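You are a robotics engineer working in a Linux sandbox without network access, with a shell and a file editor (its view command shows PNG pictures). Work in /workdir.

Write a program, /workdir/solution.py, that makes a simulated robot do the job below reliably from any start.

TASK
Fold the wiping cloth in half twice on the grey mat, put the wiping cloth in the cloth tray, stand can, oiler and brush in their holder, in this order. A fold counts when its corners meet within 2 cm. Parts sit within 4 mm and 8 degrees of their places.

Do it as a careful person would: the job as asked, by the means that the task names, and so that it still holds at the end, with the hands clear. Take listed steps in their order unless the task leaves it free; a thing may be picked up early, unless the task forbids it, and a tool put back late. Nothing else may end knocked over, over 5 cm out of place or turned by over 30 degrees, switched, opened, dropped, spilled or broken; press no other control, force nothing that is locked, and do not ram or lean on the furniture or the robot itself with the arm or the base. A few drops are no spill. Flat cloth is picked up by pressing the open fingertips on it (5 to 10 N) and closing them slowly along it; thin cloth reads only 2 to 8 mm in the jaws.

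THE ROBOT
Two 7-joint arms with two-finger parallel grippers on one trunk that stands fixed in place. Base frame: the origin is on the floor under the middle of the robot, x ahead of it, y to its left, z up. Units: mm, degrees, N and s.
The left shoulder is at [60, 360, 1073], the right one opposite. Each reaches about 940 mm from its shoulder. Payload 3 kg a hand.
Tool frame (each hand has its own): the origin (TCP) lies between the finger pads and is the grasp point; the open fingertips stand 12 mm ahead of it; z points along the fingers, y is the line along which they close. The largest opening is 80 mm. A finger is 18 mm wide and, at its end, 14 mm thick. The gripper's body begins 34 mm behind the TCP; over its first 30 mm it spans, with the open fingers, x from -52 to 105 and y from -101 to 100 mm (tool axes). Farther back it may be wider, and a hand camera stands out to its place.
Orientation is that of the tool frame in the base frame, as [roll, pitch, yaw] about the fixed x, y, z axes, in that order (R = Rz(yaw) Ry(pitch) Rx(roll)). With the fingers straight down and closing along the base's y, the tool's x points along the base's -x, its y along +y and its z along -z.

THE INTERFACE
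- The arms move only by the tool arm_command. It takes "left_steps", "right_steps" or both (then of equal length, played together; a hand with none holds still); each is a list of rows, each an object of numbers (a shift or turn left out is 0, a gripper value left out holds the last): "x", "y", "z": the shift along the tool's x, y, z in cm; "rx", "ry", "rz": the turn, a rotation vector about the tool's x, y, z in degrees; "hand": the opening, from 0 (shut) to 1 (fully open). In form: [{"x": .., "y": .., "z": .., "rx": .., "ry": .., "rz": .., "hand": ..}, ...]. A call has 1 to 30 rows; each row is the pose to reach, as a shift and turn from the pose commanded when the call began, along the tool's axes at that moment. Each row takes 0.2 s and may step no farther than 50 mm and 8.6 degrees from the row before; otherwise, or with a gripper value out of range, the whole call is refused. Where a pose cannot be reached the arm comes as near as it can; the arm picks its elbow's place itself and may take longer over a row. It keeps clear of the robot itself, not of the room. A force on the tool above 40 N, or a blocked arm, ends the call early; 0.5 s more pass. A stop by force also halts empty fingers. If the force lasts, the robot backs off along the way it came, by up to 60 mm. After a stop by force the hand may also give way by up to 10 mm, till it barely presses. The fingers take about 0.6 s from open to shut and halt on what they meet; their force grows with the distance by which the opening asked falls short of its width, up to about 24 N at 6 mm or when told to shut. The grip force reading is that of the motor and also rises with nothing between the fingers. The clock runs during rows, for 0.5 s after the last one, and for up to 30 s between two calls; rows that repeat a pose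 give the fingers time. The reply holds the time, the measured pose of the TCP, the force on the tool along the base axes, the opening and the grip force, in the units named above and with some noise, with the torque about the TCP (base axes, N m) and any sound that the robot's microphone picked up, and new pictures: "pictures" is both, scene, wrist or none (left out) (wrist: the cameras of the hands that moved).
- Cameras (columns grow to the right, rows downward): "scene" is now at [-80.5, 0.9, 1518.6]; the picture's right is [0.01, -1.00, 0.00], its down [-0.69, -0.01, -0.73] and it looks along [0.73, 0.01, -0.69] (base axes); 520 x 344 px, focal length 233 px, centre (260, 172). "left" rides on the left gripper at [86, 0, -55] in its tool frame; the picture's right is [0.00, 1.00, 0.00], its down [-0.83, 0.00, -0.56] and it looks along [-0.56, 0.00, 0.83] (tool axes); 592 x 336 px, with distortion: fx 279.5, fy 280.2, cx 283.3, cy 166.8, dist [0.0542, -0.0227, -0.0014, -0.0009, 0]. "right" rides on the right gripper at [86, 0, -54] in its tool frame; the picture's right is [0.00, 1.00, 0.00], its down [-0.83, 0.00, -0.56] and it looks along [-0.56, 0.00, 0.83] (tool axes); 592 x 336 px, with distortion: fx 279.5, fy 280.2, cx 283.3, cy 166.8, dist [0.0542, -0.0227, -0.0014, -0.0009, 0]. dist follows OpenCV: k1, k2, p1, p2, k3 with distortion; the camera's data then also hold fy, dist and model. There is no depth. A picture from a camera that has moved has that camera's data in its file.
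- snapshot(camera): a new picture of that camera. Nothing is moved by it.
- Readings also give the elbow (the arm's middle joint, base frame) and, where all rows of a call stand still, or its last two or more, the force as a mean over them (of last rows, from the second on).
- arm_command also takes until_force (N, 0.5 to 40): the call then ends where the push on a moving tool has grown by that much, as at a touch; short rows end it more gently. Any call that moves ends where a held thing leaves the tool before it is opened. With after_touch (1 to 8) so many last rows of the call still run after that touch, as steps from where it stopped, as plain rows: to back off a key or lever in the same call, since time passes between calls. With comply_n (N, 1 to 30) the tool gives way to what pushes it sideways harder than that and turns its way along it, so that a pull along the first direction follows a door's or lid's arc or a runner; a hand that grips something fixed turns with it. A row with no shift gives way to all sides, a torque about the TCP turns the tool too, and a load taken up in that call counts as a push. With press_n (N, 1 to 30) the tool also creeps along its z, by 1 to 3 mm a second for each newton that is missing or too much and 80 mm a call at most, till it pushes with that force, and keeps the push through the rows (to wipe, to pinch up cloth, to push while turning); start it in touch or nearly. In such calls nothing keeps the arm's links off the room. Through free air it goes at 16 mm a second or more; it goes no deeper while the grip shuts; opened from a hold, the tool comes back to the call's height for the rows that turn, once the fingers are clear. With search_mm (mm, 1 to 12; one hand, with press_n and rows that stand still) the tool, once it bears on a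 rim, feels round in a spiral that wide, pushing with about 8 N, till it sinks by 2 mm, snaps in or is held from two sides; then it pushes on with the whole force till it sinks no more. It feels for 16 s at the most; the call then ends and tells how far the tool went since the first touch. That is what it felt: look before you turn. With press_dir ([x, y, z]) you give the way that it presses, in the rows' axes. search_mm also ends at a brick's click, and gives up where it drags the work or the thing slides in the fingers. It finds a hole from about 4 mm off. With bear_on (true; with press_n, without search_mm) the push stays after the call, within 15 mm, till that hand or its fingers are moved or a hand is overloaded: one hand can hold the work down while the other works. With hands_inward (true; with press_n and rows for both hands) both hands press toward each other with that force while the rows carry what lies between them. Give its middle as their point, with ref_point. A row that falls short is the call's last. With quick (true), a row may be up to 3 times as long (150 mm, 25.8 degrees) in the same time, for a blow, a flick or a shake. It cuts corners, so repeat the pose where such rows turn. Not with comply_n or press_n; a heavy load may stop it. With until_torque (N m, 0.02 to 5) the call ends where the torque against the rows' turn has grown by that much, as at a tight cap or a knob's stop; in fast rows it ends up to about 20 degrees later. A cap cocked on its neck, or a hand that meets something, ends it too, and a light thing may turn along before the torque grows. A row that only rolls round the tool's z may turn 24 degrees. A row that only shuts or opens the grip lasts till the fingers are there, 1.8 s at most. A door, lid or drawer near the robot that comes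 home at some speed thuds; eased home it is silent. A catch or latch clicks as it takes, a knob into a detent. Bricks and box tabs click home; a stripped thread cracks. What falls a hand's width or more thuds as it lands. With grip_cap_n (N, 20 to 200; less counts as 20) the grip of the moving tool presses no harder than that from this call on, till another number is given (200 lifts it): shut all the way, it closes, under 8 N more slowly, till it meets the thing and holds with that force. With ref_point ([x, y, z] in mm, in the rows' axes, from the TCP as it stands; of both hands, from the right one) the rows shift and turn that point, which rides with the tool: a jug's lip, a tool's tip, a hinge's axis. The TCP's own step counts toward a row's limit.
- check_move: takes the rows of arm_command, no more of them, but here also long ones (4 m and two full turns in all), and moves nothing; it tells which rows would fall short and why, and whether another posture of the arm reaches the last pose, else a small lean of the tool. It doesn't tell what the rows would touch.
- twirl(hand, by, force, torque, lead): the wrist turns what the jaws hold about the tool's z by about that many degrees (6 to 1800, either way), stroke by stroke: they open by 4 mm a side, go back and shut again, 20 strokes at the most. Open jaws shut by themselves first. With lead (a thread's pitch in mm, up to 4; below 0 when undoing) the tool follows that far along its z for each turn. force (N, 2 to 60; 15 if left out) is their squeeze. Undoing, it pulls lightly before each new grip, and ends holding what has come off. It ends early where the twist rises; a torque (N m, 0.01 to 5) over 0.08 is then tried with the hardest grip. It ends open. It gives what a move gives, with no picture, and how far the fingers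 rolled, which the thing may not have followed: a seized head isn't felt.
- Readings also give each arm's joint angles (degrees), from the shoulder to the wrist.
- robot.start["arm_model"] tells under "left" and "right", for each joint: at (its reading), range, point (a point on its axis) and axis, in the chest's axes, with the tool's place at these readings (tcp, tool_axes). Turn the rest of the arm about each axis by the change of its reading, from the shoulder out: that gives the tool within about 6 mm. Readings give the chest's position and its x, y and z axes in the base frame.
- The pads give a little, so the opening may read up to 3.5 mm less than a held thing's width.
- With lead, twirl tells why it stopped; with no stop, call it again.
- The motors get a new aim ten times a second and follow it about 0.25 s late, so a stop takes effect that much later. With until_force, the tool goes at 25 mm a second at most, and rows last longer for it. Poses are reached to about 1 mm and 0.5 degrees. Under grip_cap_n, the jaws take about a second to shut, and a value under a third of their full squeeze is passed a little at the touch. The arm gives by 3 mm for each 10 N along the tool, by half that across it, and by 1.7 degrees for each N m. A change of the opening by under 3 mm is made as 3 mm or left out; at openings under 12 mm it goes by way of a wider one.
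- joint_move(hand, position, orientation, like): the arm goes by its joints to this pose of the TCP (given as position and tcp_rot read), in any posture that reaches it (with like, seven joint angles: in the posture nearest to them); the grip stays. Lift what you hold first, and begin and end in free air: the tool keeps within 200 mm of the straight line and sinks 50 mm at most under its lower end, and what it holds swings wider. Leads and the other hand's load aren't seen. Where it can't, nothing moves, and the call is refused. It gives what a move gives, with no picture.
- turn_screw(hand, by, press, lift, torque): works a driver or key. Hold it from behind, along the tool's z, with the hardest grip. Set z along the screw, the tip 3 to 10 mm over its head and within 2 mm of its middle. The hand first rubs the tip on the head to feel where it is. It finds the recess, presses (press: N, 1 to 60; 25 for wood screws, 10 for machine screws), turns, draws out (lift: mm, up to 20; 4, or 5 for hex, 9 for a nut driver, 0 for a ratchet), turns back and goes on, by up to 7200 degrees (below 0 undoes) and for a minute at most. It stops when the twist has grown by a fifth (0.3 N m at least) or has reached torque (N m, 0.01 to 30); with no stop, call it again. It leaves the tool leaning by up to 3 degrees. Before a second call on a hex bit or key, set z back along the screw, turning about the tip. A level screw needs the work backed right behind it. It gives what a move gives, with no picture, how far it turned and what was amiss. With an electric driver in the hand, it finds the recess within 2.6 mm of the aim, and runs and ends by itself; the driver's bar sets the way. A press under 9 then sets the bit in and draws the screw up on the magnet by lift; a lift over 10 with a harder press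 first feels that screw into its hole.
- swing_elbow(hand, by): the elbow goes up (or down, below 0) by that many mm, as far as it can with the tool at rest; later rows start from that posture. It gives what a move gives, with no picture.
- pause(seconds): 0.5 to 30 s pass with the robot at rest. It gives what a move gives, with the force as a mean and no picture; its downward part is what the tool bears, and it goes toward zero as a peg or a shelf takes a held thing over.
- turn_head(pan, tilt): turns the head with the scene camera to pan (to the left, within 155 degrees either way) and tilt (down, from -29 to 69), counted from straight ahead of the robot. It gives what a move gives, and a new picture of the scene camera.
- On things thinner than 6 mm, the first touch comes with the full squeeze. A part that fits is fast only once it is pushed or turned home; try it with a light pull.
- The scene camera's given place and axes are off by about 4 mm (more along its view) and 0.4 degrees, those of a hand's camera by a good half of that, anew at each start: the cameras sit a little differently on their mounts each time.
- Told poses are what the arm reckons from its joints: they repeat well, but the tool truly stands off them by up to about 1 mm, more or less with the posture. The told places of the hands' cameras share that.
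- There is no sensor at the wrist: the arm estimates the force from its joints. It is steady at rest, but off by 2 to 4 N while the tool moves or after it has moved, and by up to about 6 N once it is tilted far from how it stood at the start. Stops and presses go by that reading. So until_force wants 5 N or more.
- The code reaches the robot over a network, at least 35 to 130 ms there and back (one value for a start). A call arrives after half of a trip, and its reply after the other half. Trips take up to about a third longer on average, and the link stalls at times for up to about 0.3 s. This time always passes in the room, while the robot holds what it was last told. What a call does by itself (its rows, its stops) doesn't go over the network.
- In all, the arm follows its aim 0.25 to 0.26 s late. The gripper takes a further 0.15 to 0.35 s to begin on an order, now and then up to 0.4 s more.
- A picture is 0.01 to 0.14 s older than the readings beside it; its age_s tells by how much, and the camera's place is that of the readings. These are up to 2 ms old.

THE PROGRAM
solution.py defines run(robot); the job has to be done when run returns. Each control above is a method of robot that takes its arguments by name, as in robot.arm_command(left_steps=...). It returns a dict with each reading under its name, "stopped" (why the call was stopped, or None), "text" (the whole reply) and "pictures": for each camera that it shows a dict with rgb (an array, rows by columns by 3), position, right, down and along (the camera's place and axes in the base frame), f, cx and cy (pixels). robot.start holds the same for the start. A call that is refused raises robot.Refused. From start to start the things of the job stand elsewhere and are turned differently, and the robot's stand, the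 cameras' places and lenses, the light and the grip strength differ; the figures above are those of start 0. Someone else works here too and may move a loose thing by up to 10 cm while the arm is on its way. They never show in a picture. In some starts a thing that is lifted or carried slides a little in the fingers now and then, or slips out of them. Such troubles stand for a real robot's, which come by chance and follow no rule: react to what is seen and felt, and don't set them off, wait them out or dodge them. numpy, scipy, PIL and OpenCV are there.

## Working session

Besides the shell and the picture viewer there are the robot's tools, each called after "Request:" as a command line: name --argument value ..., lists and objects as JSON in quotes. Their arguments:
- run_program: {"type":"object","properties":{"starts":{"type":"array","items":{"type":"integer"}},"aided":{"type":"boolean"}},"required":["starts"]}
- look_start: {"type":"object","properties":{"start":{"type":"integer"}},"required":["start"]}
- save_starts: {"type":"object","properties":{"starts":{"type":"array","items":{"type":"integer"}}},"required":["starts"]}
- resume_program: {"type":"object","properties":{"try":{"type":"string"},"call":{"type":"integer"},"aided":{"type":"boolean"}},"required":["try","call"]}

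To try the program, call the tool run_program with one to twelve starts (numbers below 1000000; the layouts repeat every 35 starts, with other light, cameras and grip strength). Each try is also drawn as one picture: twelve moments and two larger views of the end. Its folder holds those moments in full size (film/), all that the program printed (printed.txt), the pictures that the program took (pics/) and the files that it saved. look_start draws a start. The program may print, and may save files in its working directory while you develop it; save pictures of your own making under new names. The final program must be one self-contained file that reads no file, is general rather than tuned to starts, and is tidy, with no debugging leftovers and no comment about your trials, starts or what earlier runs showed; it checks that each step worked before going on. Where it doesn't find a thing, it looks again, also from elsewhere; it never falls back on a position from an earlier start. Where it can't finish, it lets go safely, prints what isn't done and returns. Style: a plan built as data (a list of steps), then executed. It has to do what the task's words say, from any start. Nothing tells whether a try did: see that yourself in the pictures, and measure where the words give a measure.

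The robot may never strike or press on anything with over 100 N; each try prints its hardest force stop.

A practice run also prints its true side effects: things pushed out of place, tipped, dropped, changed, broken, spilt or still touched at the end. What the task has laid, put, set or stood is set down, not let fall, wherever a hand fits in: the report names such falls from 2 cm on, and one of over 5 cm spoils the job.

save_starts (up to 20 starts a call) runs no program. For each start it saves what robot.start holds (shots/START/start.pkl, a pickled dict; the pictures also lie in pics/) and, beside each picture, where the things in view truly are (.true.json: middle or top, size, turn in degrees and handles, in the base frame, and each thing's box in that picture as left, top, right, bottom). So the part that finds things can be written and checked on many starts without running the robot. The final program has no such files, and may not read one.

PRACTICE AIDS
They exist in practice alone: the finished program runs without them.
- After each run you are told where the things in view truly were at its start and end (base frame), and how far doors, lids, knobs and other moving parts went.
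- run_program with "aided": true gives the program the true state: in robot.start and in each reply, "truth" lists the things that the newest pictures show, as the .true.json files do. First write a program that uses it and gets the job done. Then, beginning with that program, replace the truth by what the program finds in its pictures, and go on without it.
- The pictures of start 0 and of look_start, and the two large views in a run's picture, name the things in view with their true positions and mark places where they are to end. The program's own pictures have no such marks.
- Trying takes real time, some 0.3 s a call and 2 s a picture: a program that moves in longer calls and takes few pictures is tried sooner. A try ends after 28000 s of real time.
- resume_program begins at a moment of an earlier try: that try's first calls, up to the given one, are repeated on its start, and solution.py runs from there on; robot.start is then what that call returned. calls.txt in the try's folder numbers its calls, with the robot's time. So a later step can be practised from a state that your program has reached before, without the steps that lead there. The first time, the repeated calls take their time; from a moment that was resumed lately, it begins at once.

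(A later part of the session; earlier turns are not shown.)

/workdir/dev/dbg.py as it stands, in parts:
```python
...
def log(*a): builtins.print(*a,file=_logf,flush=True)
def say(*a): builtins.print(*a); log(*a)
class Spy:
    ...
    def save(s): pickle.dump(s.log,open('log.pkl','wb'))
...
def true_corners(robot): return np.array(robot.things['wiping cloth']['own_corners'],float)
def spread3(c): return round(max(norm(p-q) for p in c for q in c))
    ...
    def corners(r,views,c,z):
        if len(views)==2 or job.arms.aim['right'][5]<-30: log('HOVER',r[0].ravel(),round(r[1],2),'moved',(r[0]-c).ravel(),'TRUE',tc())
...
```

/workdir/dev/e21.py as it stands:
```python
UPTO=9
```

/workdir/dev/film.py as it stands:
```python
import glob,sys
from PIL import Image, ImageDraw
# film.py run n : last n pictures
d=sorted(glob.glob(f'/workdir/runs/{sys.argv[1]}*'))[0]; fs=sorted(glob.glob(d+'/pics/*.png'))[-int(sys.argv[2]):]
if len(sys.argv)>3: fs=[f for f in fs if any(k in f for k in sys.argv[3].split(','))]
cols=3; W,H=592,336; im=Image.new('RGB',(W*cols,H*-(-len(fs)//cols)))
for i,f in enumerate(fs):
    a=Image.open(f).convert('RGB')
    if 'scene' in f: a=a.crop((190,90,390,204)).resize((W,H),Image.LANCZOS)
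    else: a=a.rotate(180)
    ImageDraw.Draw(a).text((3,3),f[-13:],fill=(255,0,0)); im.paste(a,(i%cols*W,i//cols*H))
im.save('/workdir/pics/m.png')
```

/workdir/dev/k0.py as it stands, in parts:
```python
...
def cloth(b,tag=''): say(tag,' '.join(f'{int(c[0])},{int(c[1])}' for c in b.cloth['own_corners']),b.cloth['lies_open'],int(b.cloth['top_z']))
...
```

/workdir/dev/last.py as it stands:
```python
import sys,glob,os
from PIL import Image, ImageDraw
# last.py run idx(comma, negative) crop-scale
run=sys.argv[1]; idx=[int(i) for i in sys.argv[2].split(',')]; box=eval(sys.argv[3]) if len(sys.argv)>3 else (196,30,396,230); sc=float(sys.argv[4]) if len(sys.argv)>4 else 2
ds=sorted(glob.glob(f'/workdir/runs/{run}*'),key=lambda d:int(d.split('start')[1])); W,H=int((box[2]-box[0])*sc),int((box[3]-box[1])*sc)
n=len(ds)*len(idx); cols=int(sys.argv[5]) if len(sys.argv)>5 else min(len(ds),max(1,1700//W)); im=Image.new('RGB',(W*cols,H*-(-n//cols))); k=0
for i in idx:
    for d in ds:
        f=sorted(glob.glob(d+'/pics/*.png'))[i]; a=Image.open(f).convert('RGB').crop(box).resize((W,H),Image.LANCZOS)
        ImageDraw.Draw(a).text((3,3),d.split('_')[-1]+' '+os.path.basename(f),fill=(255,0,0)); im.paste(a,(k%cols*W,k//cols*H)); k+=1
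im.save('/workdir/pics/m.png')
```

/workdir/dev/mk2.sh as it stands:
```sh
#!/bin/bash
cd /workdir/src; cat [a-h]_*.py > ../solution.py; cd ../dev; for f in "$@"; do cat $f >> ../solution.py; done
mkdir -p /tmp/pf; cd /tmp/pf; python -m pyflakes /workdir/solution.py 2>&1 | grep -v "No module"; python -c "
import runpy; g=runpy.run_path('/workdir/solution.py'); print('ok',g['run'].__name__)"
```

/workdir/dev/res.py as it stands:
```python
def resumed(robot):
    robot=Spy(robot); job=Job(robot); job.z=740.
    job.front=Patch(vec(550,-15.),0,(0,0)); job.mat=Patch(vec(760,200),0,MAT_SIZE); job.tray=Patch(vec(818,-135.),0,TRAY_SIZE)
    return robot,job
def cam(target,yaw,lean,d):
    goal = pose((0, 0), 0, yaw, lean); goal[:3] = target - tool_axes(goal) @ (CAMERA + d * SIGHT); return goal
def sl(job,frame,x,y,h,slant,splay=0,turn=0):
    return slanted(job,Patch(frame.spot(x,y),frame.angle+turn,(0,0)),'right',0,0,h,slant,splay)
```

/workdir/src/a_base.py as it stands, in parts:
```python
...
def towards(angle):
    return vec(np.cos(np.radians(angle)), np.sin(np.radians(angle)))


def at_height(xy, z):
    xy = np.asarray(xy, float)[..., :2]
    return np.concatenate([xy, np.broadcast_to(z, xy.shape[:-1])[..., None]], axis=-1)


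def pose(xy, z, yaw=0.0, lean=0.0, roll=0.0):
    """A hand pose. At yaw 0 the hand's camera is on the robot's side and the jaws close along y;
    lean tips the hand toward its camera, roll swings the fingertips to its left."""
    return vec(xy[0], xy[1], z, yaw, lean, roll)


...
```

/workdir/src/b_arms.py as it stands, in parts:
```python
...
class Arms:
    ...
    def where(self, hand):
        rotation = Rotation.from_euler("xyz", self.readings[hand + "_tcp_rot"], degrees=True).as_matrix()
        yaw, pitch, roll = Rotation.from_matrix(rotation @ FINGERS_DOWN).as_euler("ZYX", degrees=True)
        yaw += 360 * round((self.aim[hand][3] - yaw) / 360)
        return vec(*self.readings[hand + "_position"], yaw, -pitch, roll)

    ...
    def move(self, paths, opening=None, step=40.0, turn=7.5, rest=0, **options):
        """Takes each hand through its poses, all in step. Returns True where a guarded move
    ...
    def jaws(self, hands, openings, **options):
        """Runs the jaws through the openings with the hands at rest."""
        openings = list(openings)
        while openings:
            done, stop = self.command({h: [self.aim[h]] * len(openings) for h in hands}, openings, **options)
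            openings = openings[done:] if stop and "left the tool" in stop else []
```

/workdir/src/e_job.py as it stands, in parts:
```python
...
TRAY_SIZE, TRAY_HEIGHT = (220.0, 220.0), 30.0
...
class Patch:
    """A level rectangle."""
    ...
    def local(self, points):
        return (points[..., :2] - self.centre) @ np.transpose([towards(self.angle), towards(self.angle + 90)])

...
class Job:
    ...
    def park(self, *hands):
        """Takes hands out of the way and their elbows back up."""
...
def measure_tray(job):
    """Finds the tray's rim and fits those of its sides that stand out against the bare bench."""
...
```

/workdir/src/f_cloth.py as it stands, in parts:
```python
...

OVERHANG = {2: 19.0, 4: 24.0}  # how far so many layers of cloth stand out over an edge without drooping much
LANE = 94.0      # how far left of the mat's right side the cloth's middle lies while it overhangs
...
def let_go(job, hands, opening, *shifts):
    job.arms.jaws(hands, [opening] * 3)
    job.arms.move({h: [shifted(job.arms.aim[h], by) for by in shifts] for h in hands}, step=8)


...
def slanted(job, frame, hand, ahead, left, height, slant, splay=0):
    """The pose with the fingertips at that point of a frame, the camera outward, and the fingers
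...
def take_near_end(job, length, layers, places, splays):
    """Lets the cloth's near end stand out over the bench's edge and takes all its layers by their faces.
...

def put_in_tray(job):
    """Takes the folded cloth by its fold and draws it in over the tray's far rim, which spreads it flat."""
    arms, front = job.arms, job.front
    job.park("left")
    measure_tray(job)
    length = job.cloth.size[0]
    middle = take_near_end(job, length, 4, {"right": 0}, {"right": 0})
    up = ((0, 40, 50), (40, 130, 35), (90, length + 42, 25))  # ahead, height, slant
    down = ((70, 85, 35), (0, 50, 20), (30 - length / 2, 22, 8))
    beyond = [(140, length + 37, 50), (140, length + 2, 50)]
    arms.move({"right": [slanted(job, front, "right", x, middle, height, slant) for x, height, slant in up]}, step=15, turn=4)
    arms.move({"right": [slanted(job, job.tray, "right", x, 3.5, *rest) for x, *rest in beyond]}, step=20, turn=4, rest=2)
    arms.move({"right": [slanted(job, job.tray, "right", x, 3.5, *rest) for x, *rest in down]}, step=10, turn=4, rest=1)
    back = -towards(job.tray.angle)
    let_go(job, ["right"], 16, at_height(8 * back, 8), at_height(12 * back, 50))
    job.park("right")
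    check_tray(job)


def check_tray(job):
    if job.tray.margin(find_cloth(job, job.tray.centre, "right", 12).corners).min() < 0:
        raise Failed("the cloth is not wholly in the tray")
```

```bash
cd /workdir/dev; python film.py 033 9 left,right
```

```text
(no output)
```

View /workdir/pics/m.png

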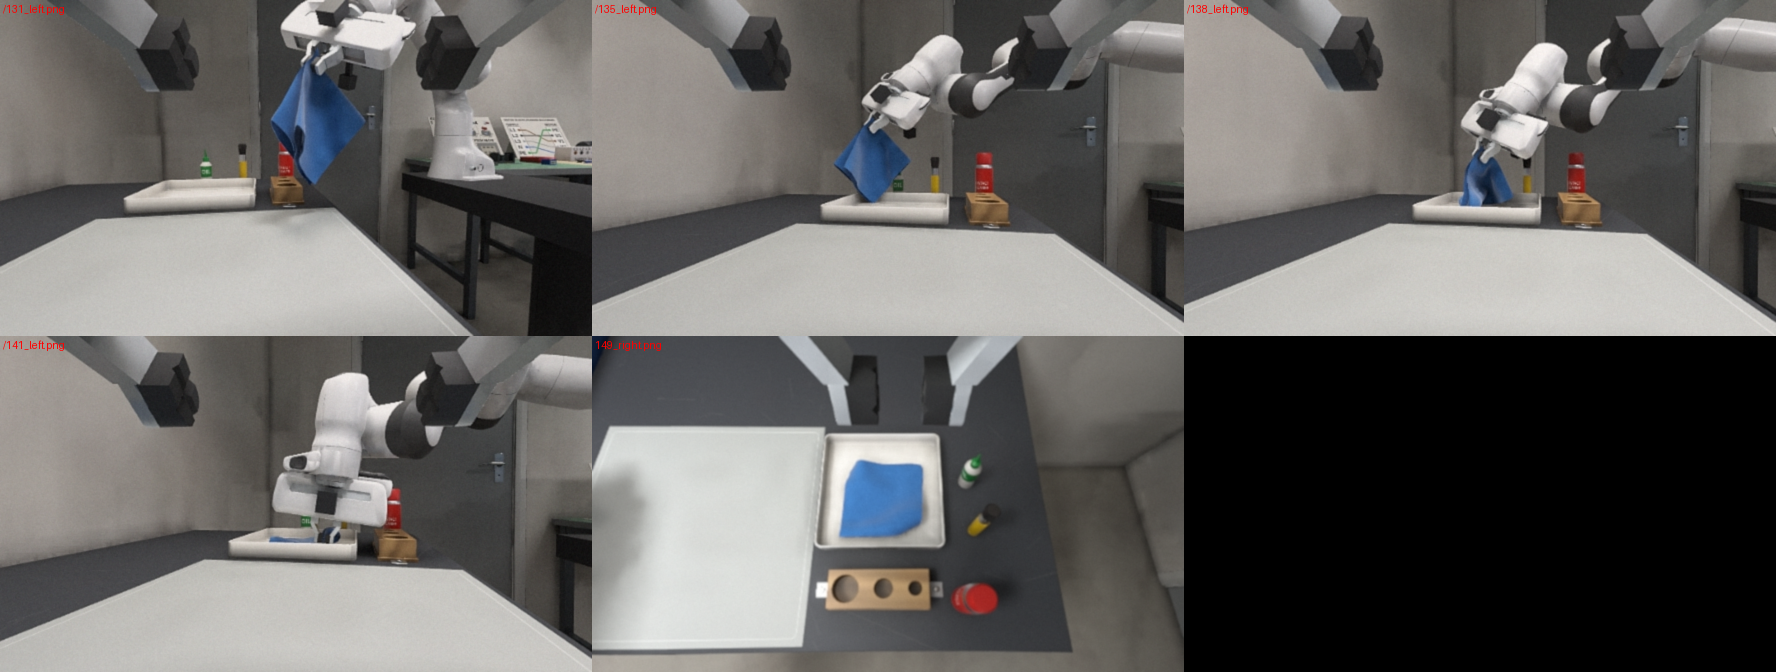

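```bash
cd /workdir/dev; cat > e25.py <<'EOF'
def run(robot):
    robot,job=resumed(robot); arms=job.arms; front=job.front; length=146
    def snap(tag):
        robot.snapshot(camera='left'); say(tag,(true_corners(robot)-arms.where('right')[:3]).astype(int).tolist())
    y=front.local(arms.where('right'))[1]
    arms.move({'left':[pose((650,430),1050),pose((660,420),900,-100,50)]})
    arms.move({'right':[sl(job,front,0,y,35,40),sl(job,front,30,y,80,5),sl(job,front,70,y,130,0)]},step=15,turn=4,rest=2); snap('J')
    for s in (0,20,0,-20,-35,0,20,40):
        arms.move({'right':sl(job,front,70,y,200,s)},step=15,turn=4,rest=3); snap(s)
EOF
./mk2.sh dbg.py res.py e25.py
```

```text
ok run
```

Request:
resume_program --try "031_start12" --call 97 --aided true

```text
start 12: the program crashed; ended at 261 s after 12 calls; force stops 0; side effects: ck cloth is still touched; picture: runs/034_start12/film.png
truly, at the start (base frame, mm): wiping cloth middle [765.0, 195.0, 742.0], its own corners [[604.0, 327.0, 741.0], [633.0, 33.0, 741.0], [926.0, 79.0, 741.0], [899.0, 343.0, 741.0]], 95% lying open; grey mat top [760.0, 200.0, 740.0], turned -90.0 degrees; cloth tray top [818.0, -135.0, 744.0], turned -90.0 degrees; cleaner can middle [626.0, -275.0, 802.0], turned -117.0 degrees; oiler middle [839.0, -296.0, 792.0], turned -81.0 degrees; dusting brush middle [744.0, -302.0, 799.0], turned -112.0 degrees
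truly, at the end (base frame, mm): wiping cloth middle [619.0, 79.0, 888.0], its own corners [[637.0, 36.0, 811.0], [625.0, 24.0, 811.0], [622.0, 22.0, 816.0], [643.0, 51.0, 811.0]], 9% lying open; grey mat top [760.0, 200.0, 740.0], turned -90.0 degrees; cloth tray top [818.0, -135.0, 744.0], turned -90.0 degrees; cleaner can middle [626.0, -275.0, 802.0], turned -117.0 degrees; oiler middle [839.0, -296.0, 792.0], turned -81.0 degrees; dusting brush middle [744.0, -302.0, 799.0], turned -112.0 degrees; cloth tray middle [818.0, -135.0, 755.0], turned -90.0 degrees
J [[4, -68, -134], [-6, -69, -138], [-9, -67, -135], [23, -65, -129]]
0 [[5, -67, -134], [-6, -68, -138], [-8, -67, -135], [21, -65, -130]]
20 [[-3, -49, -137], [-12, -48, -142], [-16, -46, -140], [8, -58, -131]]
0 [[-7, -65, -135], [-15, -65, -138], [-17, -62, -136], [8, -66, -131]]
-20 [[11, -51, -138], [-4, -62, -138], [-7, -62, -134], [17, -41, -138]]
Traceback (most recent call last):
  File "solution.py", line 1333, in run
    arms.move({'right':sl(job,front,70,y,200,s)},step=15,turn=4,rest=3); snap(s)
    ~~~~~~~~~^^^^^^^^^^^^^^^^^^^^^^^^^^^^^^^^^^^^^^^^^^^^^^^^^^^^^^^^^^
  File "solution.py", line 155, in move
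    done, stop = self.command(dict(zip(hands, np.stack(goals[:size], axis=1))), [opening] * size, **options)
                 ~~~~~~~~~~~~^^^^^^^^^^^^^^^^^^^^^^^^^^^^^^^^^^^^^^^^^^^^^^^^^^^^^^^^^^^^^^^^^^^^^^^^^^^^^^^
  File "solution.py", line 143, in command
    raise Failed("a pose is out of the arm's reach")
<run_path>.Failed: a pose is out of the arm's reach
```

```bash
cd /workdir/dev; python film.py 034 9 left
```

```text
(no output)
```

View /workdir/pics/m.png

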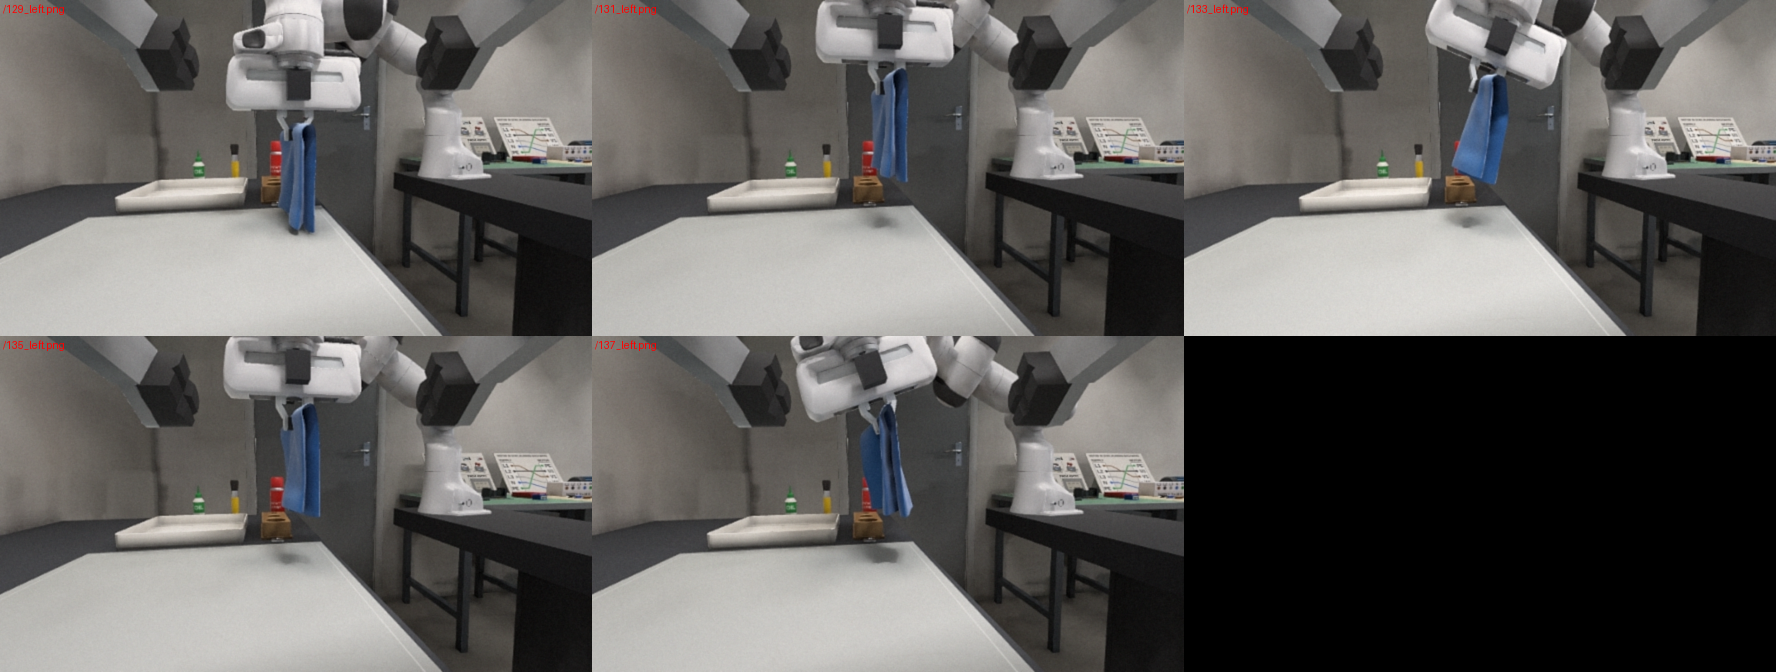

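```bash
cd /workdir/dev; cat > e26.py <<'EOF'
def run(robot):
    robot,job=resumed(robot); arms=job.arms; front=job.front; length=146
    def snap(tag):
        robot.snapshot(camera='left'); say(tag,(true_corners(robot)-arms.where('right')[:3]).astype(int).tolist(),robot.log[-1][1].get('right_elbow'),arms.readings['right_elbow'])
    y=front.local(arms.where('right'))[1]
    arms.move({'left':[pose((650,430),1050),pose((520,260),900,-55,50)]})
    arms.move({'right':[sl(job,front,0,y,35,40),sl(job,front,30,y,80,5),sl(job,front,70,y,130,0),sl(job,front,75,y,185,0)]},step=15,turn=4)
    f=Patch(job.tray.centre,-90,(0,0))
    arms.move({'right':[sl(job,f,76,0,185,0),sl(job,f,76,0,140,0,2)]},step=15,turn=4,rest=2); snap('hang')
    for w in ((55,0,118,0,3),(-10,0,60,2,8),(-62,0,22,5,13)):
        arms.move({'right':sl(job,f,*w)},step=10,turn=4); snap(w)
    back = -towards(f.angle)
    let_go(job, ["right"], 16, at_height(8 * back, 8), at_height(12 * back, 50))
    job.park("left","right"); check_tray(job); say(spread3(true_corners(robot)),job.cloth.corners.ravel())
EOF
./mk2.sh dbg.py res.py e26.py
```

```text
ok run
```

Request:
resume_program --try "031_start12" --call 97 --aided true

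```text
start 12: the program ran to its end; ended at 282 s after 18 calls; force stops 0; side effects: none; picture: runs/035_start12/film.png
truly, at the start (base frame, mm): wiping cloth middle [765.0, 195.0, 742.0], its own corners [[604.0, 327.0, 741.0], [633.0, 33.0, 741.0], [926.0, 79.0, 741.0], [899.0, 343.0, 741.0]], 95% lying open; grey mat top [760.0, 200.0, 740.0], turned -90.0 degrees; cloth tray top [818.0, -135.0, 744.0], turned -90.0 degrees; cleaner can middle [626.0, -275.0, 802.0], turned -117.0 degrees; oiler middle [839.0, -296.0, 792.0], turned -81.0 degrees; dusting brush middle [744.0, -302.0, 799.0], turned -112.0 degrees
truly, at the end (base frame, mm): wiping cloth middle [821.0, -110.0, 748.0], its own corners [[759.0, -189.0, 748.0], [757.0, -189.0, 747.0], [758.0, -186.0, 745.0], [761.0, -188.0, 750.0]], 26% lying open; grey mat top [760.0, 200.0, 740.0], turned -90.0 degrees; cloth tray top [818.0, -135.0, 744.0], turned -90.0 degrees; cleaner can middle [626.0, -275.0, 802.0], turned -117.0 degrees; oiler middle [839.0, -296.0, 792.0], turned -81.0 degrees; dusting brush middle [744.0, -302.0, 799.0], turned -112.0 degrees; cloth tray middle [818.0, -135.0, 755.0], turned -90.0 degrees
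hang [[-66, -8, -135], [-67, 3, -139], [-64, 4, -136], [-61, -24, -131]] None [370.0, -380.2, 1173.9]
(55, 0, 118, 0, 3) [[-66, -18, -124], [-67, -13, -124], [-65, -6, -124], [-62, -26, -124]] None [374.0, -374.0, 1161.1]
(-10, 0, 60, 2, 8) [[-65, -84, -64], [-66, -79, -65], [-64, -71, -66], [-61, -91, -63]] None [380.8, -334.0, 1128.0]
(-62, 0, 22, 5, 13) [[-56, -116, -25], [-58, -116, -26], [-57, -113, -28], [-49, -120, -23]] None [377.9, -289.2, 1093.1]
6 [ 745.5  -41.1  755.9 -187.9  898.4 -171.2  889.9  -27.6]
```

```bash
cd /workdir/dev; python film.py 035 5
```

```text
(no output)
```

View /workdir/pics/m.png

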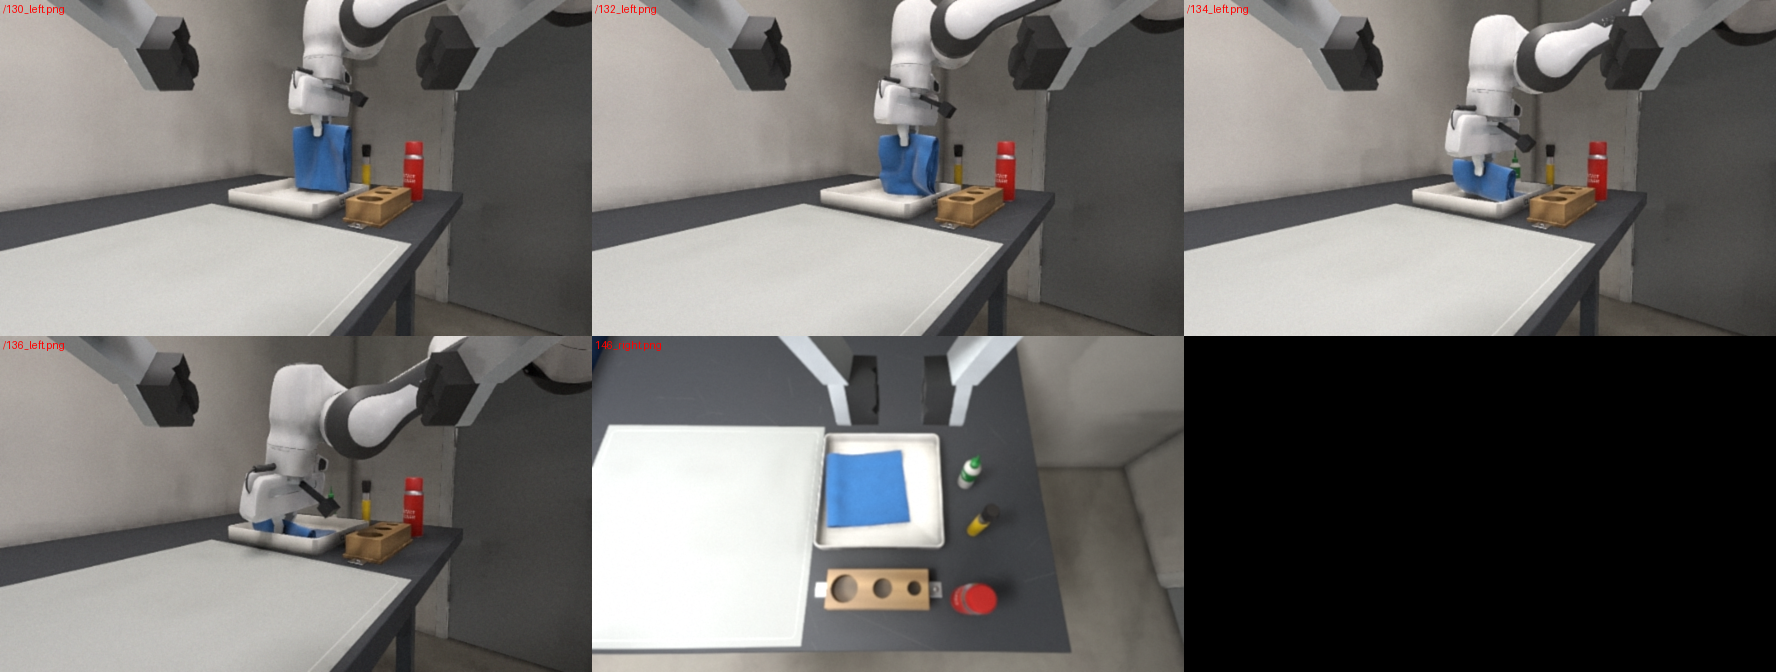

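```bash
cd /workdir/src; python - <<'EOF'
p='f_cloth.py'; s=open(p).read()
old=s[s.index('def put_in_tray(job):'):s.index('def check_tray(job):')]
new='''def put_in_tray(job):
    """Takes the folded cloth by its fold, carries it hanging flat from upright fingers, and lays it
    down in the tray from right to left."""
    arms = job.arms
    job.park("left")
    measure_tray(job)
    length = job.cloth.size[0]
    middle = take_near_end(job, length, 4, {"right": 0}, {"right": 0})
    across = Patch(job.tray.centre, job.tray.angle - 90, TRAY_SIZE)
    up = ((0, 35, 40), (30, 80, 5), (70, length - 15, 0), (75, length + 40, 0))  # ahead, height, slant
    over = ((84, length + 40, 0, 0), (84, length - 6, 0, 1))                      # ... and splay
    down = ((62, length - 26, 0, 2), (5, 62, 2, 4), (36 - length / 2, 22, 5, 7))
    arms.move({"right": [slanted(job, job.front, "right", x, middle, *rest) for x, *rest in up]}, step=15, turn=4)
    for way, step in ((over, 15), (down, 10)):
        arms.move({"right": [slanted(job, across, "right", x, -1, *rest) for x, *rest in way]}, step=step, turn=4, rest=2)
    back = -towards(across.angle)
    let_go(job, ["right"], 16, at_height(8 * back, 8), at_height(12 * back, 50))
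    job.park("right")
    check_tray(job)


'''
s=s.replace(old,new).replace('{2: 19.0, 4: 24.0}','{2: 19.0, 4: 23.0}'); open(p,'w').write(s)
EOF
cd ../dev; ./mk2.sh dbg.py e21.py
```

```text
ok run
```

Request:
run_program --starts '[12,4,2,9,10,11,23,24,25,27,28,29]' --aided true

```text
start 12: the program ran to its end; ended at 270 s after 106 calls; force stops 0; side effects: none; picture: runs/036_start12/film.png
truly, at the start (base frame, mm): wiping cloth middle [765.0, 195.0, 742.0], its own corners [[604.0, 327.0, 741.0], [633.0, 33.0, 741.0], [926.0, 79.0, 741.0], [899.0, 343.0, 741.0]], 95% lying open; grey mat top [760.0, 200.0, 740.0], turned -90.0 degrees; cloth tray top [818.0, -135.0, 744.0], turned -90.0 degrees; cleaner can middle [626.0, -275.0, 802.0], turned -117.0 degrees; oiler middle [839.0, -296.0, 792.0], turned -81.0 degrees; dusting brush middle [744.0, -302.0, 799.0], turned -112.0 degrees
truly, at the end (base frame, mm): wiping cloth middle [819.0, -138.0, 753.0], its own corners [[757.0, -215.0, 746.0], [755.0, -211.0, 745.0], [754.0, -198.0, 745.0], [755.0, -213.0, 750.0]], 23% lying open; grey mat top [760.0, 200.0, 740.0], turned -90.0 degrees; cloth tray top [818.0, -135.0, 744.0], turned -90.0 degrees; cleaner can middle [626.0, -275.0, 802.0], turned -117.0 degrees; oiler middle [839.0, -296.0, 792.0], turned -81.0 degrees; dusting brush middle [744.0, -302.0, 799.0], turned -112.0 degrees
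fold 4 fold 9 put  17 [550.  -16.3]

start 4: the program ran to its end; ended at 274 s after 107 calls; force stops 0; side effects: none; picture: runs/036_start4/film.png
truly, at the start (base frame, mm): wiping cloth middle [765.0, 195.0, 742.0], its own corners [[604.0, 327.0, 741.0], [633.0, 33.0, 741.0], [926.0, 79.0, 741.0], [899.0, 343.0, 741.0]], 95% lying open; grey mat top [760.0, 200.0, 740.0], turned -90.0 degrees; cloth tray top [818.0, -135.0, 744.0], turned -90.0 degrees; cleaner can middle [586.0, -308.0, 802.0], turned -89.0 degrees; oiler middle [734.0, -287.0, 792.0], turned -116.0 degrees; dusting brush middle [706.0, -337.0, 799.0], turned -56.0 degrees; cloth tray middle [818.0, -135.0, 755.0], turned -90.0 degrees
truly, at the end (base frame, mm): wiping cloth middle [820.0, -141.0, 754.0], its own corners [[761.0, -217.0, 746.0], [759.0, -213.0, 745.0], [757.0, -201.0, 745.0], [759.0, -218.0, 748.0]], 24% lying open; grey mat top [760.0, 200.0, 740.0], turned -90.0 degrees; cloth tray top [818.0, -135.0, 744.0], turned -90.0 degrees; cleaner can middle [586.0, -308.0, 802.0], turned -89.0 degrees; oiler middle [734.0, -287.0, 792.0], turned -116.0 degrees; dusting brush middle [706.0, -337.0, 799.0], turned -56.0 degrees
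fold 3 fold 5 put  17 [549.8 -15. ]

start 2: the program ran to its end; ended at 260 s after 106 calls; force stops 0; side effects: none; picture: runs/036_start2/film.png
truly, at the start (base frame, mm): wiping cloth middle [765.0, 195.0, 742.0], its own corners [[604.0, 327.0, 741.0], [633.0, 33.0, 741.0], [926.0, 79.0, 741.0], [899.0, 343.0, 741.0]], 95% lying open; grey mat top [760.0, 200.0, 740.0], turned -90.0 degrees; cloth tray top [818.0, -135.0, 744.0], turned -90.0 degrees; cleaner can middle [600.0, -264.0, 802.0], turned -120.0 degrees; oiler middle [651.0, -328.0, 792.0], turned -87.0 degrees; dusting brush middle [716.0, -311.0, 799.0], turned -97.0 degrees; cloth tray middle [818.0, -135.0, 755.0], turned -90.0 degrees
truly, at the end (base frame, mm): wiping cloth middle [819.0, -142.0, 750.0], its own corners [[751.0, -218.0, 746.0], [750.0, -214.0, 745.0], [751.0, -199.0, 745.0], [750.0, -218.0, 748.0]], 26% lying open; grey mat top [760.0, 200.0, 740.0], turned -90.0 degrees; cloth tray top [818.0, -135.0, 744.0], turned -90.0 degrees; cleaner can middle [600.0, -264.0, 802.0], turned -120.0 degrees; oiler middle [651.0, -328.0, 792.0], turned -87.0 degrees; dusting brush middle [716.0, -311.0, 799.0], turned -97.0 degrees
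fold 4 fold 5 put  19 [549.9 -16.9]

start 9: the program ran to its end; ended at 259 s after 106 calls; force stops 0; side effects: none; picture: runs/036_start9/film.png
truly, at the start (base frame, mm): wiping cloth middle [765.0, 195.0, 742.0], its own corners [[604.0, 327.0, 741.0], [633.0, 33.0, 741.0], [926.0, 79.0, 741.0], [899.0, 343.0, 741.0]], 95% lying open; grey mat top [760.0, 200.0, 740.0], turned -90.0 degrees; cloth tray top [818.0, -135.0, 744.0], turned -90.0 degrees; cleaner can middle [641.0, -308.0, 802.0], turned -69.0 degrees; oiler middle [719.0, -327.0, 792.0], turned -75.0 degrees; dusting brush middle [799.0, -278.0, 799.0], turned -113.0 degrees
truly, at the end (base frame, mm): wiping cloth middle [813.0, -138.0, 751.0], its own corners [[751.0, -218.0, 747.0], [748.0, -212.0, 746.0], [748.0, -205.0, 745.0], [753.0, -219.0, 750.0]], 25% lying open; grey mat top [760.0, 200.0, 740.0], turned -90.0 degrees; cloth tray top [818.0, -135.0, 744.0], turned -90.0 degrees; cleaner can middle [641.0, -308.0, 802.0], turned -69.0 degrees; oiler middle [719.0, -327.0, 792.0], turned -75.0 degrees; dusting brush middle [799.0, -278.0, 799.0], turned -113.0 degrees
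fold 5 fold 9 put  16 [549.6 -14.7]

start 10: the program ran to its end; ended at 269 s after 106 calls; force stops 0; side effects: none; picture: runs/036_start10/film.png
truly, at the start (base frame, mm): wiping cloth middle [765.0, 195.0, 742.0], its own corners [[604.0, 327.0, 741.0], [633.0, 33.0, 741.0], [926.0, 79.0, 741.0], [899.0, 343.0, 741.0]], 95% lying open; grey mat top [760.0, 200.0, 740.0], turned -90.0 degrees; cloth tray top [818.0, -135.0, 744.0], turned -90.0 degrees; cleaner can middle [596.0, -272.0, 802.0], turned -82.0 degrees; oiler middle [614.0, -340.0, 792.0], turned -60.0 degrees; dusting brush middle [753.0, -283.0, 799.0], turned -121.0 degrees; cloth tray middle [818.0, -135.0, 755.0], turned -90.0 degrees
truly, at the end (base frame, mm): wiping cloth middle [816.0, -128.0, 748.0], its own corners [[751.0, -205.0, 748.0], [752.0, -202.0, 746.0], [754.0, -196.0, 745.0], [753.0, -210.0, 750.0]], 26% lying open; grey mat top [760.0, 200.0, 740.0], turned -90.0 degrees; cloth tray top [818.0, -135.0, 744.0], turned -90.0 degrees; cleaner can middle [596.0, -272.0, 802.0], turned -82.0 degrees; oiler middle [614.0, -340.0, 792.0], turned -60.0 degrees; dusting brush middle [753.0, -283.0, 799.0], turned -121.0 degrees
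fold 6 fold 8 put  15 [549.6 -17.7]

start 11: the program ran to its end; ended at 259 s after 106 calls; force stops 0; side effects: none; picture: runs/036_start11/film.png
truly, at the start (base frame, mm): wiping cloth middle [765.0, 195.0, 742.0], its own corners [[604.0, 327.0, 741.0], [633.0, 33.0, 741.0], [926.0, 79.0, 741.0], [899.0, 343.0, 741.0]], 95% lying open; grey mat top [760.0, 200.0, 740.0], turned -90.0 degrees; cloth tray top [818.0, -135.0, 744.0], turned -90.0 degrees; cleaner can middle [666.0, -322.0, 802.0], turned -116.0 degrees; oiler middle [604.0, -308.0, 792.0], turned -100.0 degrees; dusting brush middle [852.0, -298.0, 799.0], turned -61.0 degrees
truly, at the end (base frame, mm): wiping cloth middle [815.0, -140.0, 754.0], its own corners [[751.0, -216.0, 747.0], [750.0, -210.0, 746.0], [751.0, -203.0, 745.0], [751.0, -215.0, 749.0]], 24% lying open; grey mat top [760.0, 200.0, 740.0], turned -90.0 degrees; cloth tray top [818.0, -135.0, 744.0], turned -90.0 degrees; cleaner can middle [666.0, -322.0, 802.0], turned -116.0 degrees; oiler middle [604.0, -308.0, 792.0], turned -100.0 degrees; dusting brush middle [852.0, -298.0, 799.0], turned -61.0 degrees
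fold 4 fold 5 put  13 [551.6 -15.9]

start 23: the program ran to its end; ended at 261 s after 106 calls; force stops 0; side effects: none; picture: runs/036_start23/film.png
truly, at the start (base frame, mm): wiping cloth middle [765.0, 195.0, 742.0], its own corners [[604.0, 327.0, 741.0], [633.0, 33.0, 741.0], [926.0, 79.0, 741.0], [899.0, 343.0, 741.0]], 95% lying open; grey mat top [760.0, 200.0, 740.0], turned -90.0 degrees; cloth tray top [818.0, -135.0, 744.0], turned -90.0 degrees; cleaner can middle [617.0, -292.0, 802.0], turned -64.0 degrees; oiler middle [699.0, -356.0, 792.0], turned -116.0 degrees; dusting brush middle [789.0, -347.0, 799.0], turned -74.0 degrees; cloth tray middle [818.0, -135.0, 755.0], turned -90.0 degrees
truly, at the end (base frame, mm): wiping cloth middle [817.0, -139.0, 751.0], its own corners [[755.0, -218.0, 747.0], [754.0, -214.0, 746.0], [753.0, -205.0, 745.0], [754.0, -216.0, 750.0]], 25% lying open; grey mat top [760.0, 200.0, 740.0], turned -90.0 degrees; cloth tray top [818.0, -135.0, 744.0], turned -90.0 degrees; cleaner can middle [617.0, -292.0, 802.0], turned -64.0 degrees; oiler middle [699.0, -356.0, 792.0], turned -116.0 degrees; dusting brush middle [789.0, -347.0, 799.0], turned -74.0 degrees
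fold 4 fold 6 put  13 [550.5 -14.7]

start 24: the program ran to its end; ended at 264 s after 106 calls; force stops 0; side effects: none; picture: runs/036_start24/film.png
truly, at the start (base frame, mm): wiping cloth middle [765.0, 195.0, 742.0], its own corners [[604.0, 327.0, 741.0], [633.0, 33.0, 741.0], [926.0, 79.0, 741.0], [899.0, 343.0, 741.0]], 95% lying open; grey mat top [760.0, 200.0, 740.0], turned -90.0 degrees; cloth tray top [818.0, -135.0, 744.0], turned -90.0 degrees; cleaner can middle [633.0, -312.0, 802.0], turned -88.0 degrees; oiler middle [716.0, -347.0, 792.0], turned -115.0 degrees; dusting brush middle [787.0, -355.0, 799.0], turned -123.0 degrees
truly, at the end (base frame, mm): wiping cloth middle [816.0, -126.0, 748.0], its own corners [[749.0, -202.0, 748.0], [752.0, -199.0, 746.0], [754.0, -196.0, 745.0], [752.0, -207.0, 748.0]], 26% lying open; grey mat top [760.0, 200.0, 740.0], turned -90.0 degrees; cloth tray top [818.0, -135.0, 744.0], turned -90.0 degrees; cleaner can middle [633.0, -312.0, 802.0], turned -88.0 degrees; oiler middle [716.0, -347.0, 792.0], turned -115.0 degrees; dusting brush middle [787.0, -355.0, 799.0], turned -123.0 degrees
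fold 3 fold 7 put  12 [550.3 -15.8]

start 25: the program ran to its end; ended at 258 s after 106 calls; force stops 0; side effects: none; picture: runs/036_start25/film.png
truly, at the start (base frame, mm): wiping cloth middle [765.0, 195.0, 742.0], its own corners [[604.0, 327.0, 741.0], [633.0, 33.0, 741.0], [926.0, 79.0, 741.0], [899.0, 343.0, 741.0]], 95% lying open; grey mat top [760.0, 200.0, 740.0], turned -90.0 degrees; cloth tray top [818.0, -135.0, 744.0], turned -90.0 degrees; cleaner can middle [649.0, -321.0, 802.0], turned -75.0 degrees; oiler middle [806.0, -349.0, 792.0], turned -91.0 degrees; dusting brush middle [709.0, -280.0, 799.0], turned -75.0 degrees; cloth tray middle [818.0, -135.0, 755.0], turned -90.0 degrees
truly, at the end (base frame, mm): wiping cloth middle [818.0, -141.0, 750.0], its own corners [[753.0, -219.0, 747.0], [752.0, -215.0, 745.0], [751.0, -204.0, 745.0], [752.0, -217.0, 750.0]], 25% lying open; grey mat top [760.0, 200.0, 740.0], turned -90.0 degrees; cloth tray top [818.0, -135.0, 744.0], turned -90.0 degrees; cleaner can middle [649.0, -321.0, 802.0], turned -75.0 degrees; oiler middle [806.0, -349.0, 792.0], turned -91.0 degrees; dusting brush middle [709.0, -280.0, 799.0], turned -75.0 degrees
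fold 5 fold 6 put  15 [550.5 -14.7]

start 27: the program ran to its end; ended at 259 s after 106 calls; force stops 0; side effects: none; picture: runs/036_start27/film.png
truly, at the start (base frame, mm): wiping cloth middle [765.0, 195.0, 742.0], its own corners [[604.0, 327.0, 741.0], [633.0, 33.0, 741.0], [926.0, 79.0, 741.0], [899.0, 343.0, 741.0]], 95% lying open; grey mat top [760.0, 200.0, 740.0], turned -90.0 degrees; cloth tray top [818.0, -135.0, 744.0], turned -90.0 degrees; cleaner can middle [652.0, -277.0, 802.0], turned -82.0 degrees; oiler middle [634.0, -351.0, 792.0], turned -61.0 degrees; dusting brush middle [723.0, -295.0, 799.0], turned -118.0 degrees; cloth tray middle [818.0, -135.0, 755.0], turned -90.0 degrees
truly, at the end (base frame, mm): wiping cloth middle [814.0, -140.0, 753.0], its own corners [[750.0, -214.0, 756.0], [750.0, -209.0, 750.0], [757.0, -191.0, 745.0], [751.0, -215.0, 767.0]], 24% lying open; grey mat top [760.0, 200.0, 740.0], turned -90.0 degrees; cloth tray top [818.0, -135.0, 744.0], turned -90.0 degrees; cleaner can middle [652.0, -277.0, 802.0], turned -82.0 degrees; oiler middle [634.0, -351.0, 792.0], turned -61.0 degrees; dusting brush middle [723.0, -295.0, 799.0], turned -118.0 degrees
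fold 5 fold 7 put  33 [549.5 -14.8]

start 28: the program ran to its end; ended at 267 s after 108 calls; force stops 0; side effects: none; picture: runs/036_start28/film.png
truly, at the start (base frame, mm): wiping cloth middle [765.0, 195.0, 742.0], its own corners [[604.0, 327.0, 741.0], [633.0, 33.0, 741.0], [926.0, 79.0, 741.0], [899.0, 343.0, 741.0]], 95% lying open; grey mat top [760.0, 200.0, 740.0], turned -90.0 degrees; cloth tray top [818.0, -135.0, 744.0], turned -90.0 degrees; cleaner can middle [776.0, -356.0, 802.0], turned -97.0 degrees; oiler middle [676.0, -283.0, 792.0], turned -90.0 degrees; dusting brush middle [723.0, -322.0, 799.0], turned -71.0 degrees
truly, at the end (base frame, mm): wiping cloth middle [817.0, -141.0, 749.0], its own corners [[753.0, -219.0, 747.0], [751.0, -216.0, 745.0], [749.0, -205.0, 745.0], [753.0, -217.0, 750.0]], 25% lying open; grey mat top [760.0, 200.0, 740.0], turned -90.0 degrees; cloth tray top [818.0, -135.0, 744.0], turned -90.0 degrees; cleaner can middle [776.0, -356.0, 802.0], turned -97.0 degrees; oiler middle [676.0, -283.0, 792.0], turned -90.0 degrees; dusting brush middle [723.0, -322.0, 799.0], turned -71.0 degrees
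fold 7 fold 8 put  15 [549.2 -15.2]

start 29: the program ran to its end; ended at 260 s after 107 calls; force stops 0; side effects: none; picture: runs/036_start29/film.png
truly, at the start (base frame, mm): wiping cloth middle [765.0, 195.0, 742.0], its own corners [[604.0, 327.0, 741.0], [633.0, 33.0, 741.0], [926.0, 79.0, 741.0], [899.0, 343.0, 741.0]], 95% lying open; grey mat top [760.0, 200.0, 740.0], turned -90.0 degrees; cloth tray top [818.0, -135.0, 744.0], turned -90.0 degrees; cleaner can middle [642.0, -325.0, 802.0], turned -125.0 degrees; oiler middle [708.0, -314.0, 792.0], turned -101.0 degrees; dusting brush middle [866.0, -308.0, 799.0], turned -97.0 degrees
truly, at the end (base frame, mm): wiping cloth middle [820.0, -139.0, 754.0], its own corners [[753.0, -213.0, 747.0], [751.0, -207.0, 746.0], [753.0, -199.0, 745.0], [753.0, -213.0, 749.0]], 24% lying open; grey mat top [760.0, 200.0, 740.0], turned -90.0 degrees; cloth tray top [818.0, -135.0, 744.0], turned -90.0 degrees; cleaner can middle [642.0, -325.0, 802.0], turned -125.0 degrees; oiler middle [708.0, -314.0, 792.0], turned -101.0 degrees; dusting brush middle [866.0, -308.0, 799.0], turned -97.0 degrees
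fold 5 fold 8 put  15 [549.6 -13.9]
```

```bash
cd /workdir/dev; grep -n "shut_on_overhang True" -B1 ../runs/036_start{2,27,4}/log.txt | grep "| r" | cut -c1-120; cat > e27.py <<'EOF'
def run(robot):
    robot,job=resumed(robot); arms=job.arms; front=job.front; length=146
    def snap(tag):
        robot.snapshot(camera='left'); c=true_corners(robot); say(tag,(c[:,1]+135).astype(int).tolist(),(c[:,2]-744).astype(int).tolist())
    y=front.local(arms.where('right'))[1]
    arms.move({'left':[pose((650,430),1050),pose((480,120),900,-35,45)]})
    arms.move({'right':[sl(job,front,0,y,35,40),sl(job,front,30,y,80,5),sl(job,front,70,y,130,0),sl(job,front,75,y,185,0)]},step=15,turn=4) if 0 else 0
EOF
cat > e27.py <<'EOF'
WAY=((84,0,140,0,1),(73,0,130,0,2),(62,0,120,0,2),(34,0,90,1,3),(5,0,62,2,4),(-37,0,22,5,7))
def run(robot):
    robot,job=resumed(robot); arms=job.arms; front=job.front; length=146
    def snap(tag):
        robot.snapshot(camera='left'); c=true_corners(robot); say(tag,(c[:,1]+135).astype(int).tolist(),(c[:,2]-744).astype(int).tolist())
    y=front.local(arms.where('right'))[1]
    arms.move({'right':[sl(job,front,0,y,35,40),sl(job,front,30,y,80,5),sl(job,front,70,y,130,0),sl(job,front,75,y,185,0)]},step=15,turn=4)
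    f=Patch(job.tray.centre,-90,(0,0))
    arms.move({'right':sl(job,f,WAY[0][0],0,185,0)},step=15,turn=4)
    arms.move({'left':[pose((500,300),1000),pose((545,-40),850,-20,45)]})
    for w in WAY:
        arms.move({'right':sl(job,f,*w)},step=10,turn=4); snap(w)
    back = -towards(f.angle)
    arms.jaws(['right'],[16]*3); snap('open')
    let_go(job, ["right"], 16, at_height(8 * back, 8), at_height(12 * back, 50)); snap('gone')
    say(spread3(true_corners(robot)))
EOF
./mk2.sh dbg.py res.py e27.py; python last.py 036 -1 "(196,40,396,230)" 1.4 6
```

```text
../runs/036_start2/log.txt-114-[72] take_near_end>g>shut_on_overhang t=159.5  | l [539.2 140.5 753.8 -91.9   1.4  52. ] 
../runs/036_start2/log.txt-155-[96] take_near_end>g>shut_on_overhang t=224.2  | r [539.   79.3 752.8  90.1  -0.  -52.2] 
../runs/036_start27/log.txt-114-[72] take_near_end>g>shut_on_overhang t=160.5  | l [540.4 142.6 753.2 -91.7   1.5  52.6]
../runs/036_start27/log.txt-155-[96] take_near_end>g>shut_on_overhang t=224.0  | r [539.4  81.  752.   89.7  -0.  -52.1]
../runs/036_start4/log.txt-115-[73] take_near_end>g>shut_on_overhang t=167.5  | l [539.  143.4 754.  -91.8   1.2  52.4] 
../runs/036_start4/log.txt-156-[97] take_near_end>g>shut_on_overhang t=233.1  | r [538.9  79.  752.3  90.2  -0.1 -52.1] 
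ok run
```

View /workdir/pics/m.png

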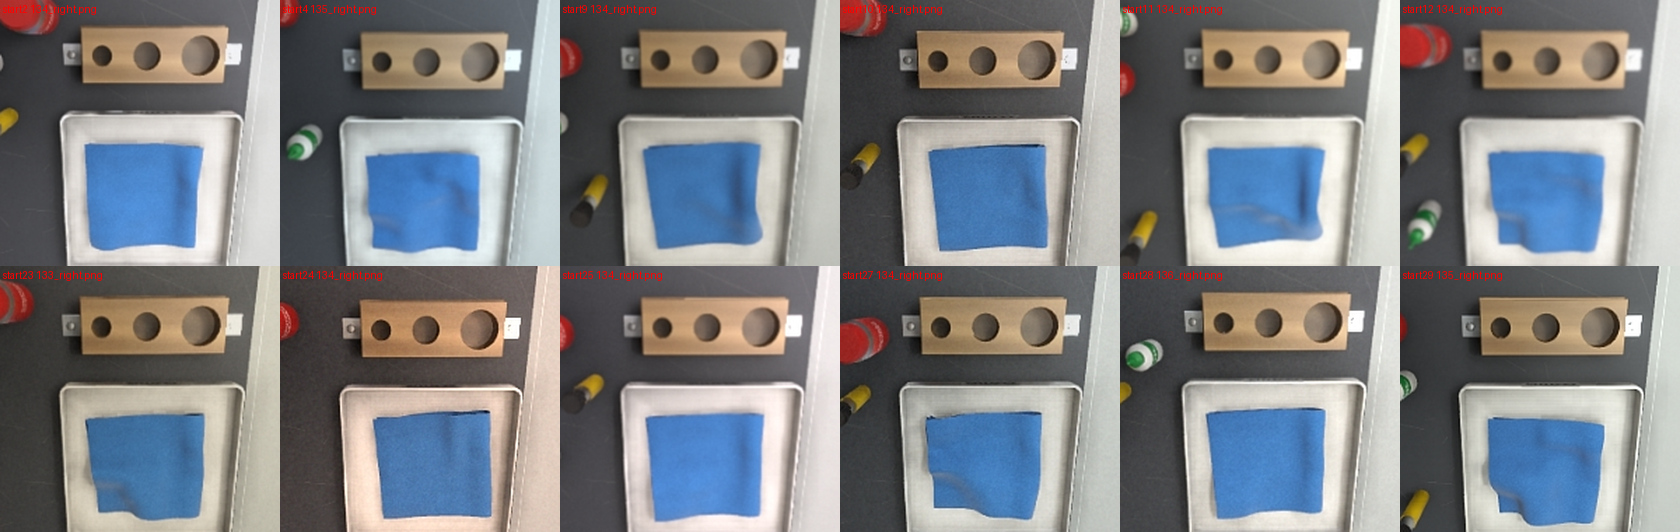

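Request:
resume_program --try "036_start27" --call 96 --aided true

```text
start 27: the program ran to its end; ended at 252 s after 20 calls; force stops 0; side effects: none; picture: runs/037_start27/film.png
truly, at the start (base frame, mm): wiping cloth middle [765.0, 195.0, 742.0], its own corners [[604.0, 327.0, 741.0], [633.0, 33.0, 741.0], [926.0, 79.0, 741.0], [899.0, 343.0, 741.0]], 95% lying open; grey mat top [760.0, 200.0, 740.0], turned -90.0 degrees; cloth tray top [818.0, -135.0, 744.0], turned -90.0 degrees; cleaner can middle [652.0, -277.0, 802.0], turned -82.0 degrees; oiler middle [634.0, -351.0, 792.0], turned -61.0 degrees; dusting brush middle [723.0, -295.0, 799.0], turned -118.0 degrees; cloth tray middle [818.0, -135.0, 755.0], turned -90.0 degrees
truly, at the end (base frame, mm): wiping cloth middle [823.0, -139.0, 752.0], its own corners [[757.0, -205.0, 746.0], [758.0, -200.0, 745.0], [760.0, -190.0, 745.0], [759.0, -213.0, 746.0]], 25% lying open; cloth tray top [818.0, -135.0, 744.0], turned -90.0 degrees; cleaner can middle [652.0, -277.0, 802.0], turned -82.0 degrees; oiler middle [634.0, -351.0, 792.0], turned -61.0 degrees; dusting brush middle [723.0, -295.0, 799.0], turned -118.0 degrees; cloth tray middle [818.0, -135.0, 755.0], turned -90.0 degrees
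(84, 0, 140, 0, 1) [-72, -61, -59, -97] [8, 7, 10, 14]
(73, 0, 130, 0, 2) [-68, -60, -53, -100] [1, 1, 1, 9]
(62, 0, 120, 0, 2) [-76, -60, -53, -94] [6, 1, 1, 1]
(34, 0, 90, 1, 3) [-66, -63, -54, -88] [3, 2, 1, 1]
(5, 0, 62, 2, 4) [-66, -63, -54, -89] [3, 1, 1, 1]
(-37, 0, 22, 5, 7) [-69, -65, -55, -79] [2, 1, 1, 2]
open [-70, -65, -55, -80] [3, 1, 1, 3]
gone [-70, -65, -55, -78] [2, 1, 1, 2]
23
```

```bash
cd /workdir/dev; cat > film2.py <<'EOF'
import glob,sys
from PIL import Image, ImageDraw
# film2.py run n box cols: last n pictures, turned upright and cropped
fs=[]
for r in sys.argv[1].split(','):
    d=sorted(glob.glob(f'/workdir/runs/{r}*'))[0]; fs+=sorted(glob.glob(d+'/pics/*.png'))[-int(sys.argv[2]):]
box=eval(sys.argv[3]); cols=int(sys.argv[4]); W=1760//cols; H=W*(box[3]-box[1])//(box[2]-box[0]); im=Image.new('RGB',(W*cols,H*-(-len(fs)//cols)))
for i,f in enumerate(fs):
    a=Image.open(f).convert('RGB').rotate(180).crop(box).resize((W,H),Image.LANCZOS)
    ImageDraw.Draw(a).text((3,3),f[-13:],fill=(255,0,0)); im.paste(a,(i%cols*W,i//cols*H))
im.save('/workdir/pics/m.png')
EOF
python film2.py 037 8 "(170,60,470,300)" 4
```

```text
(no output)
```

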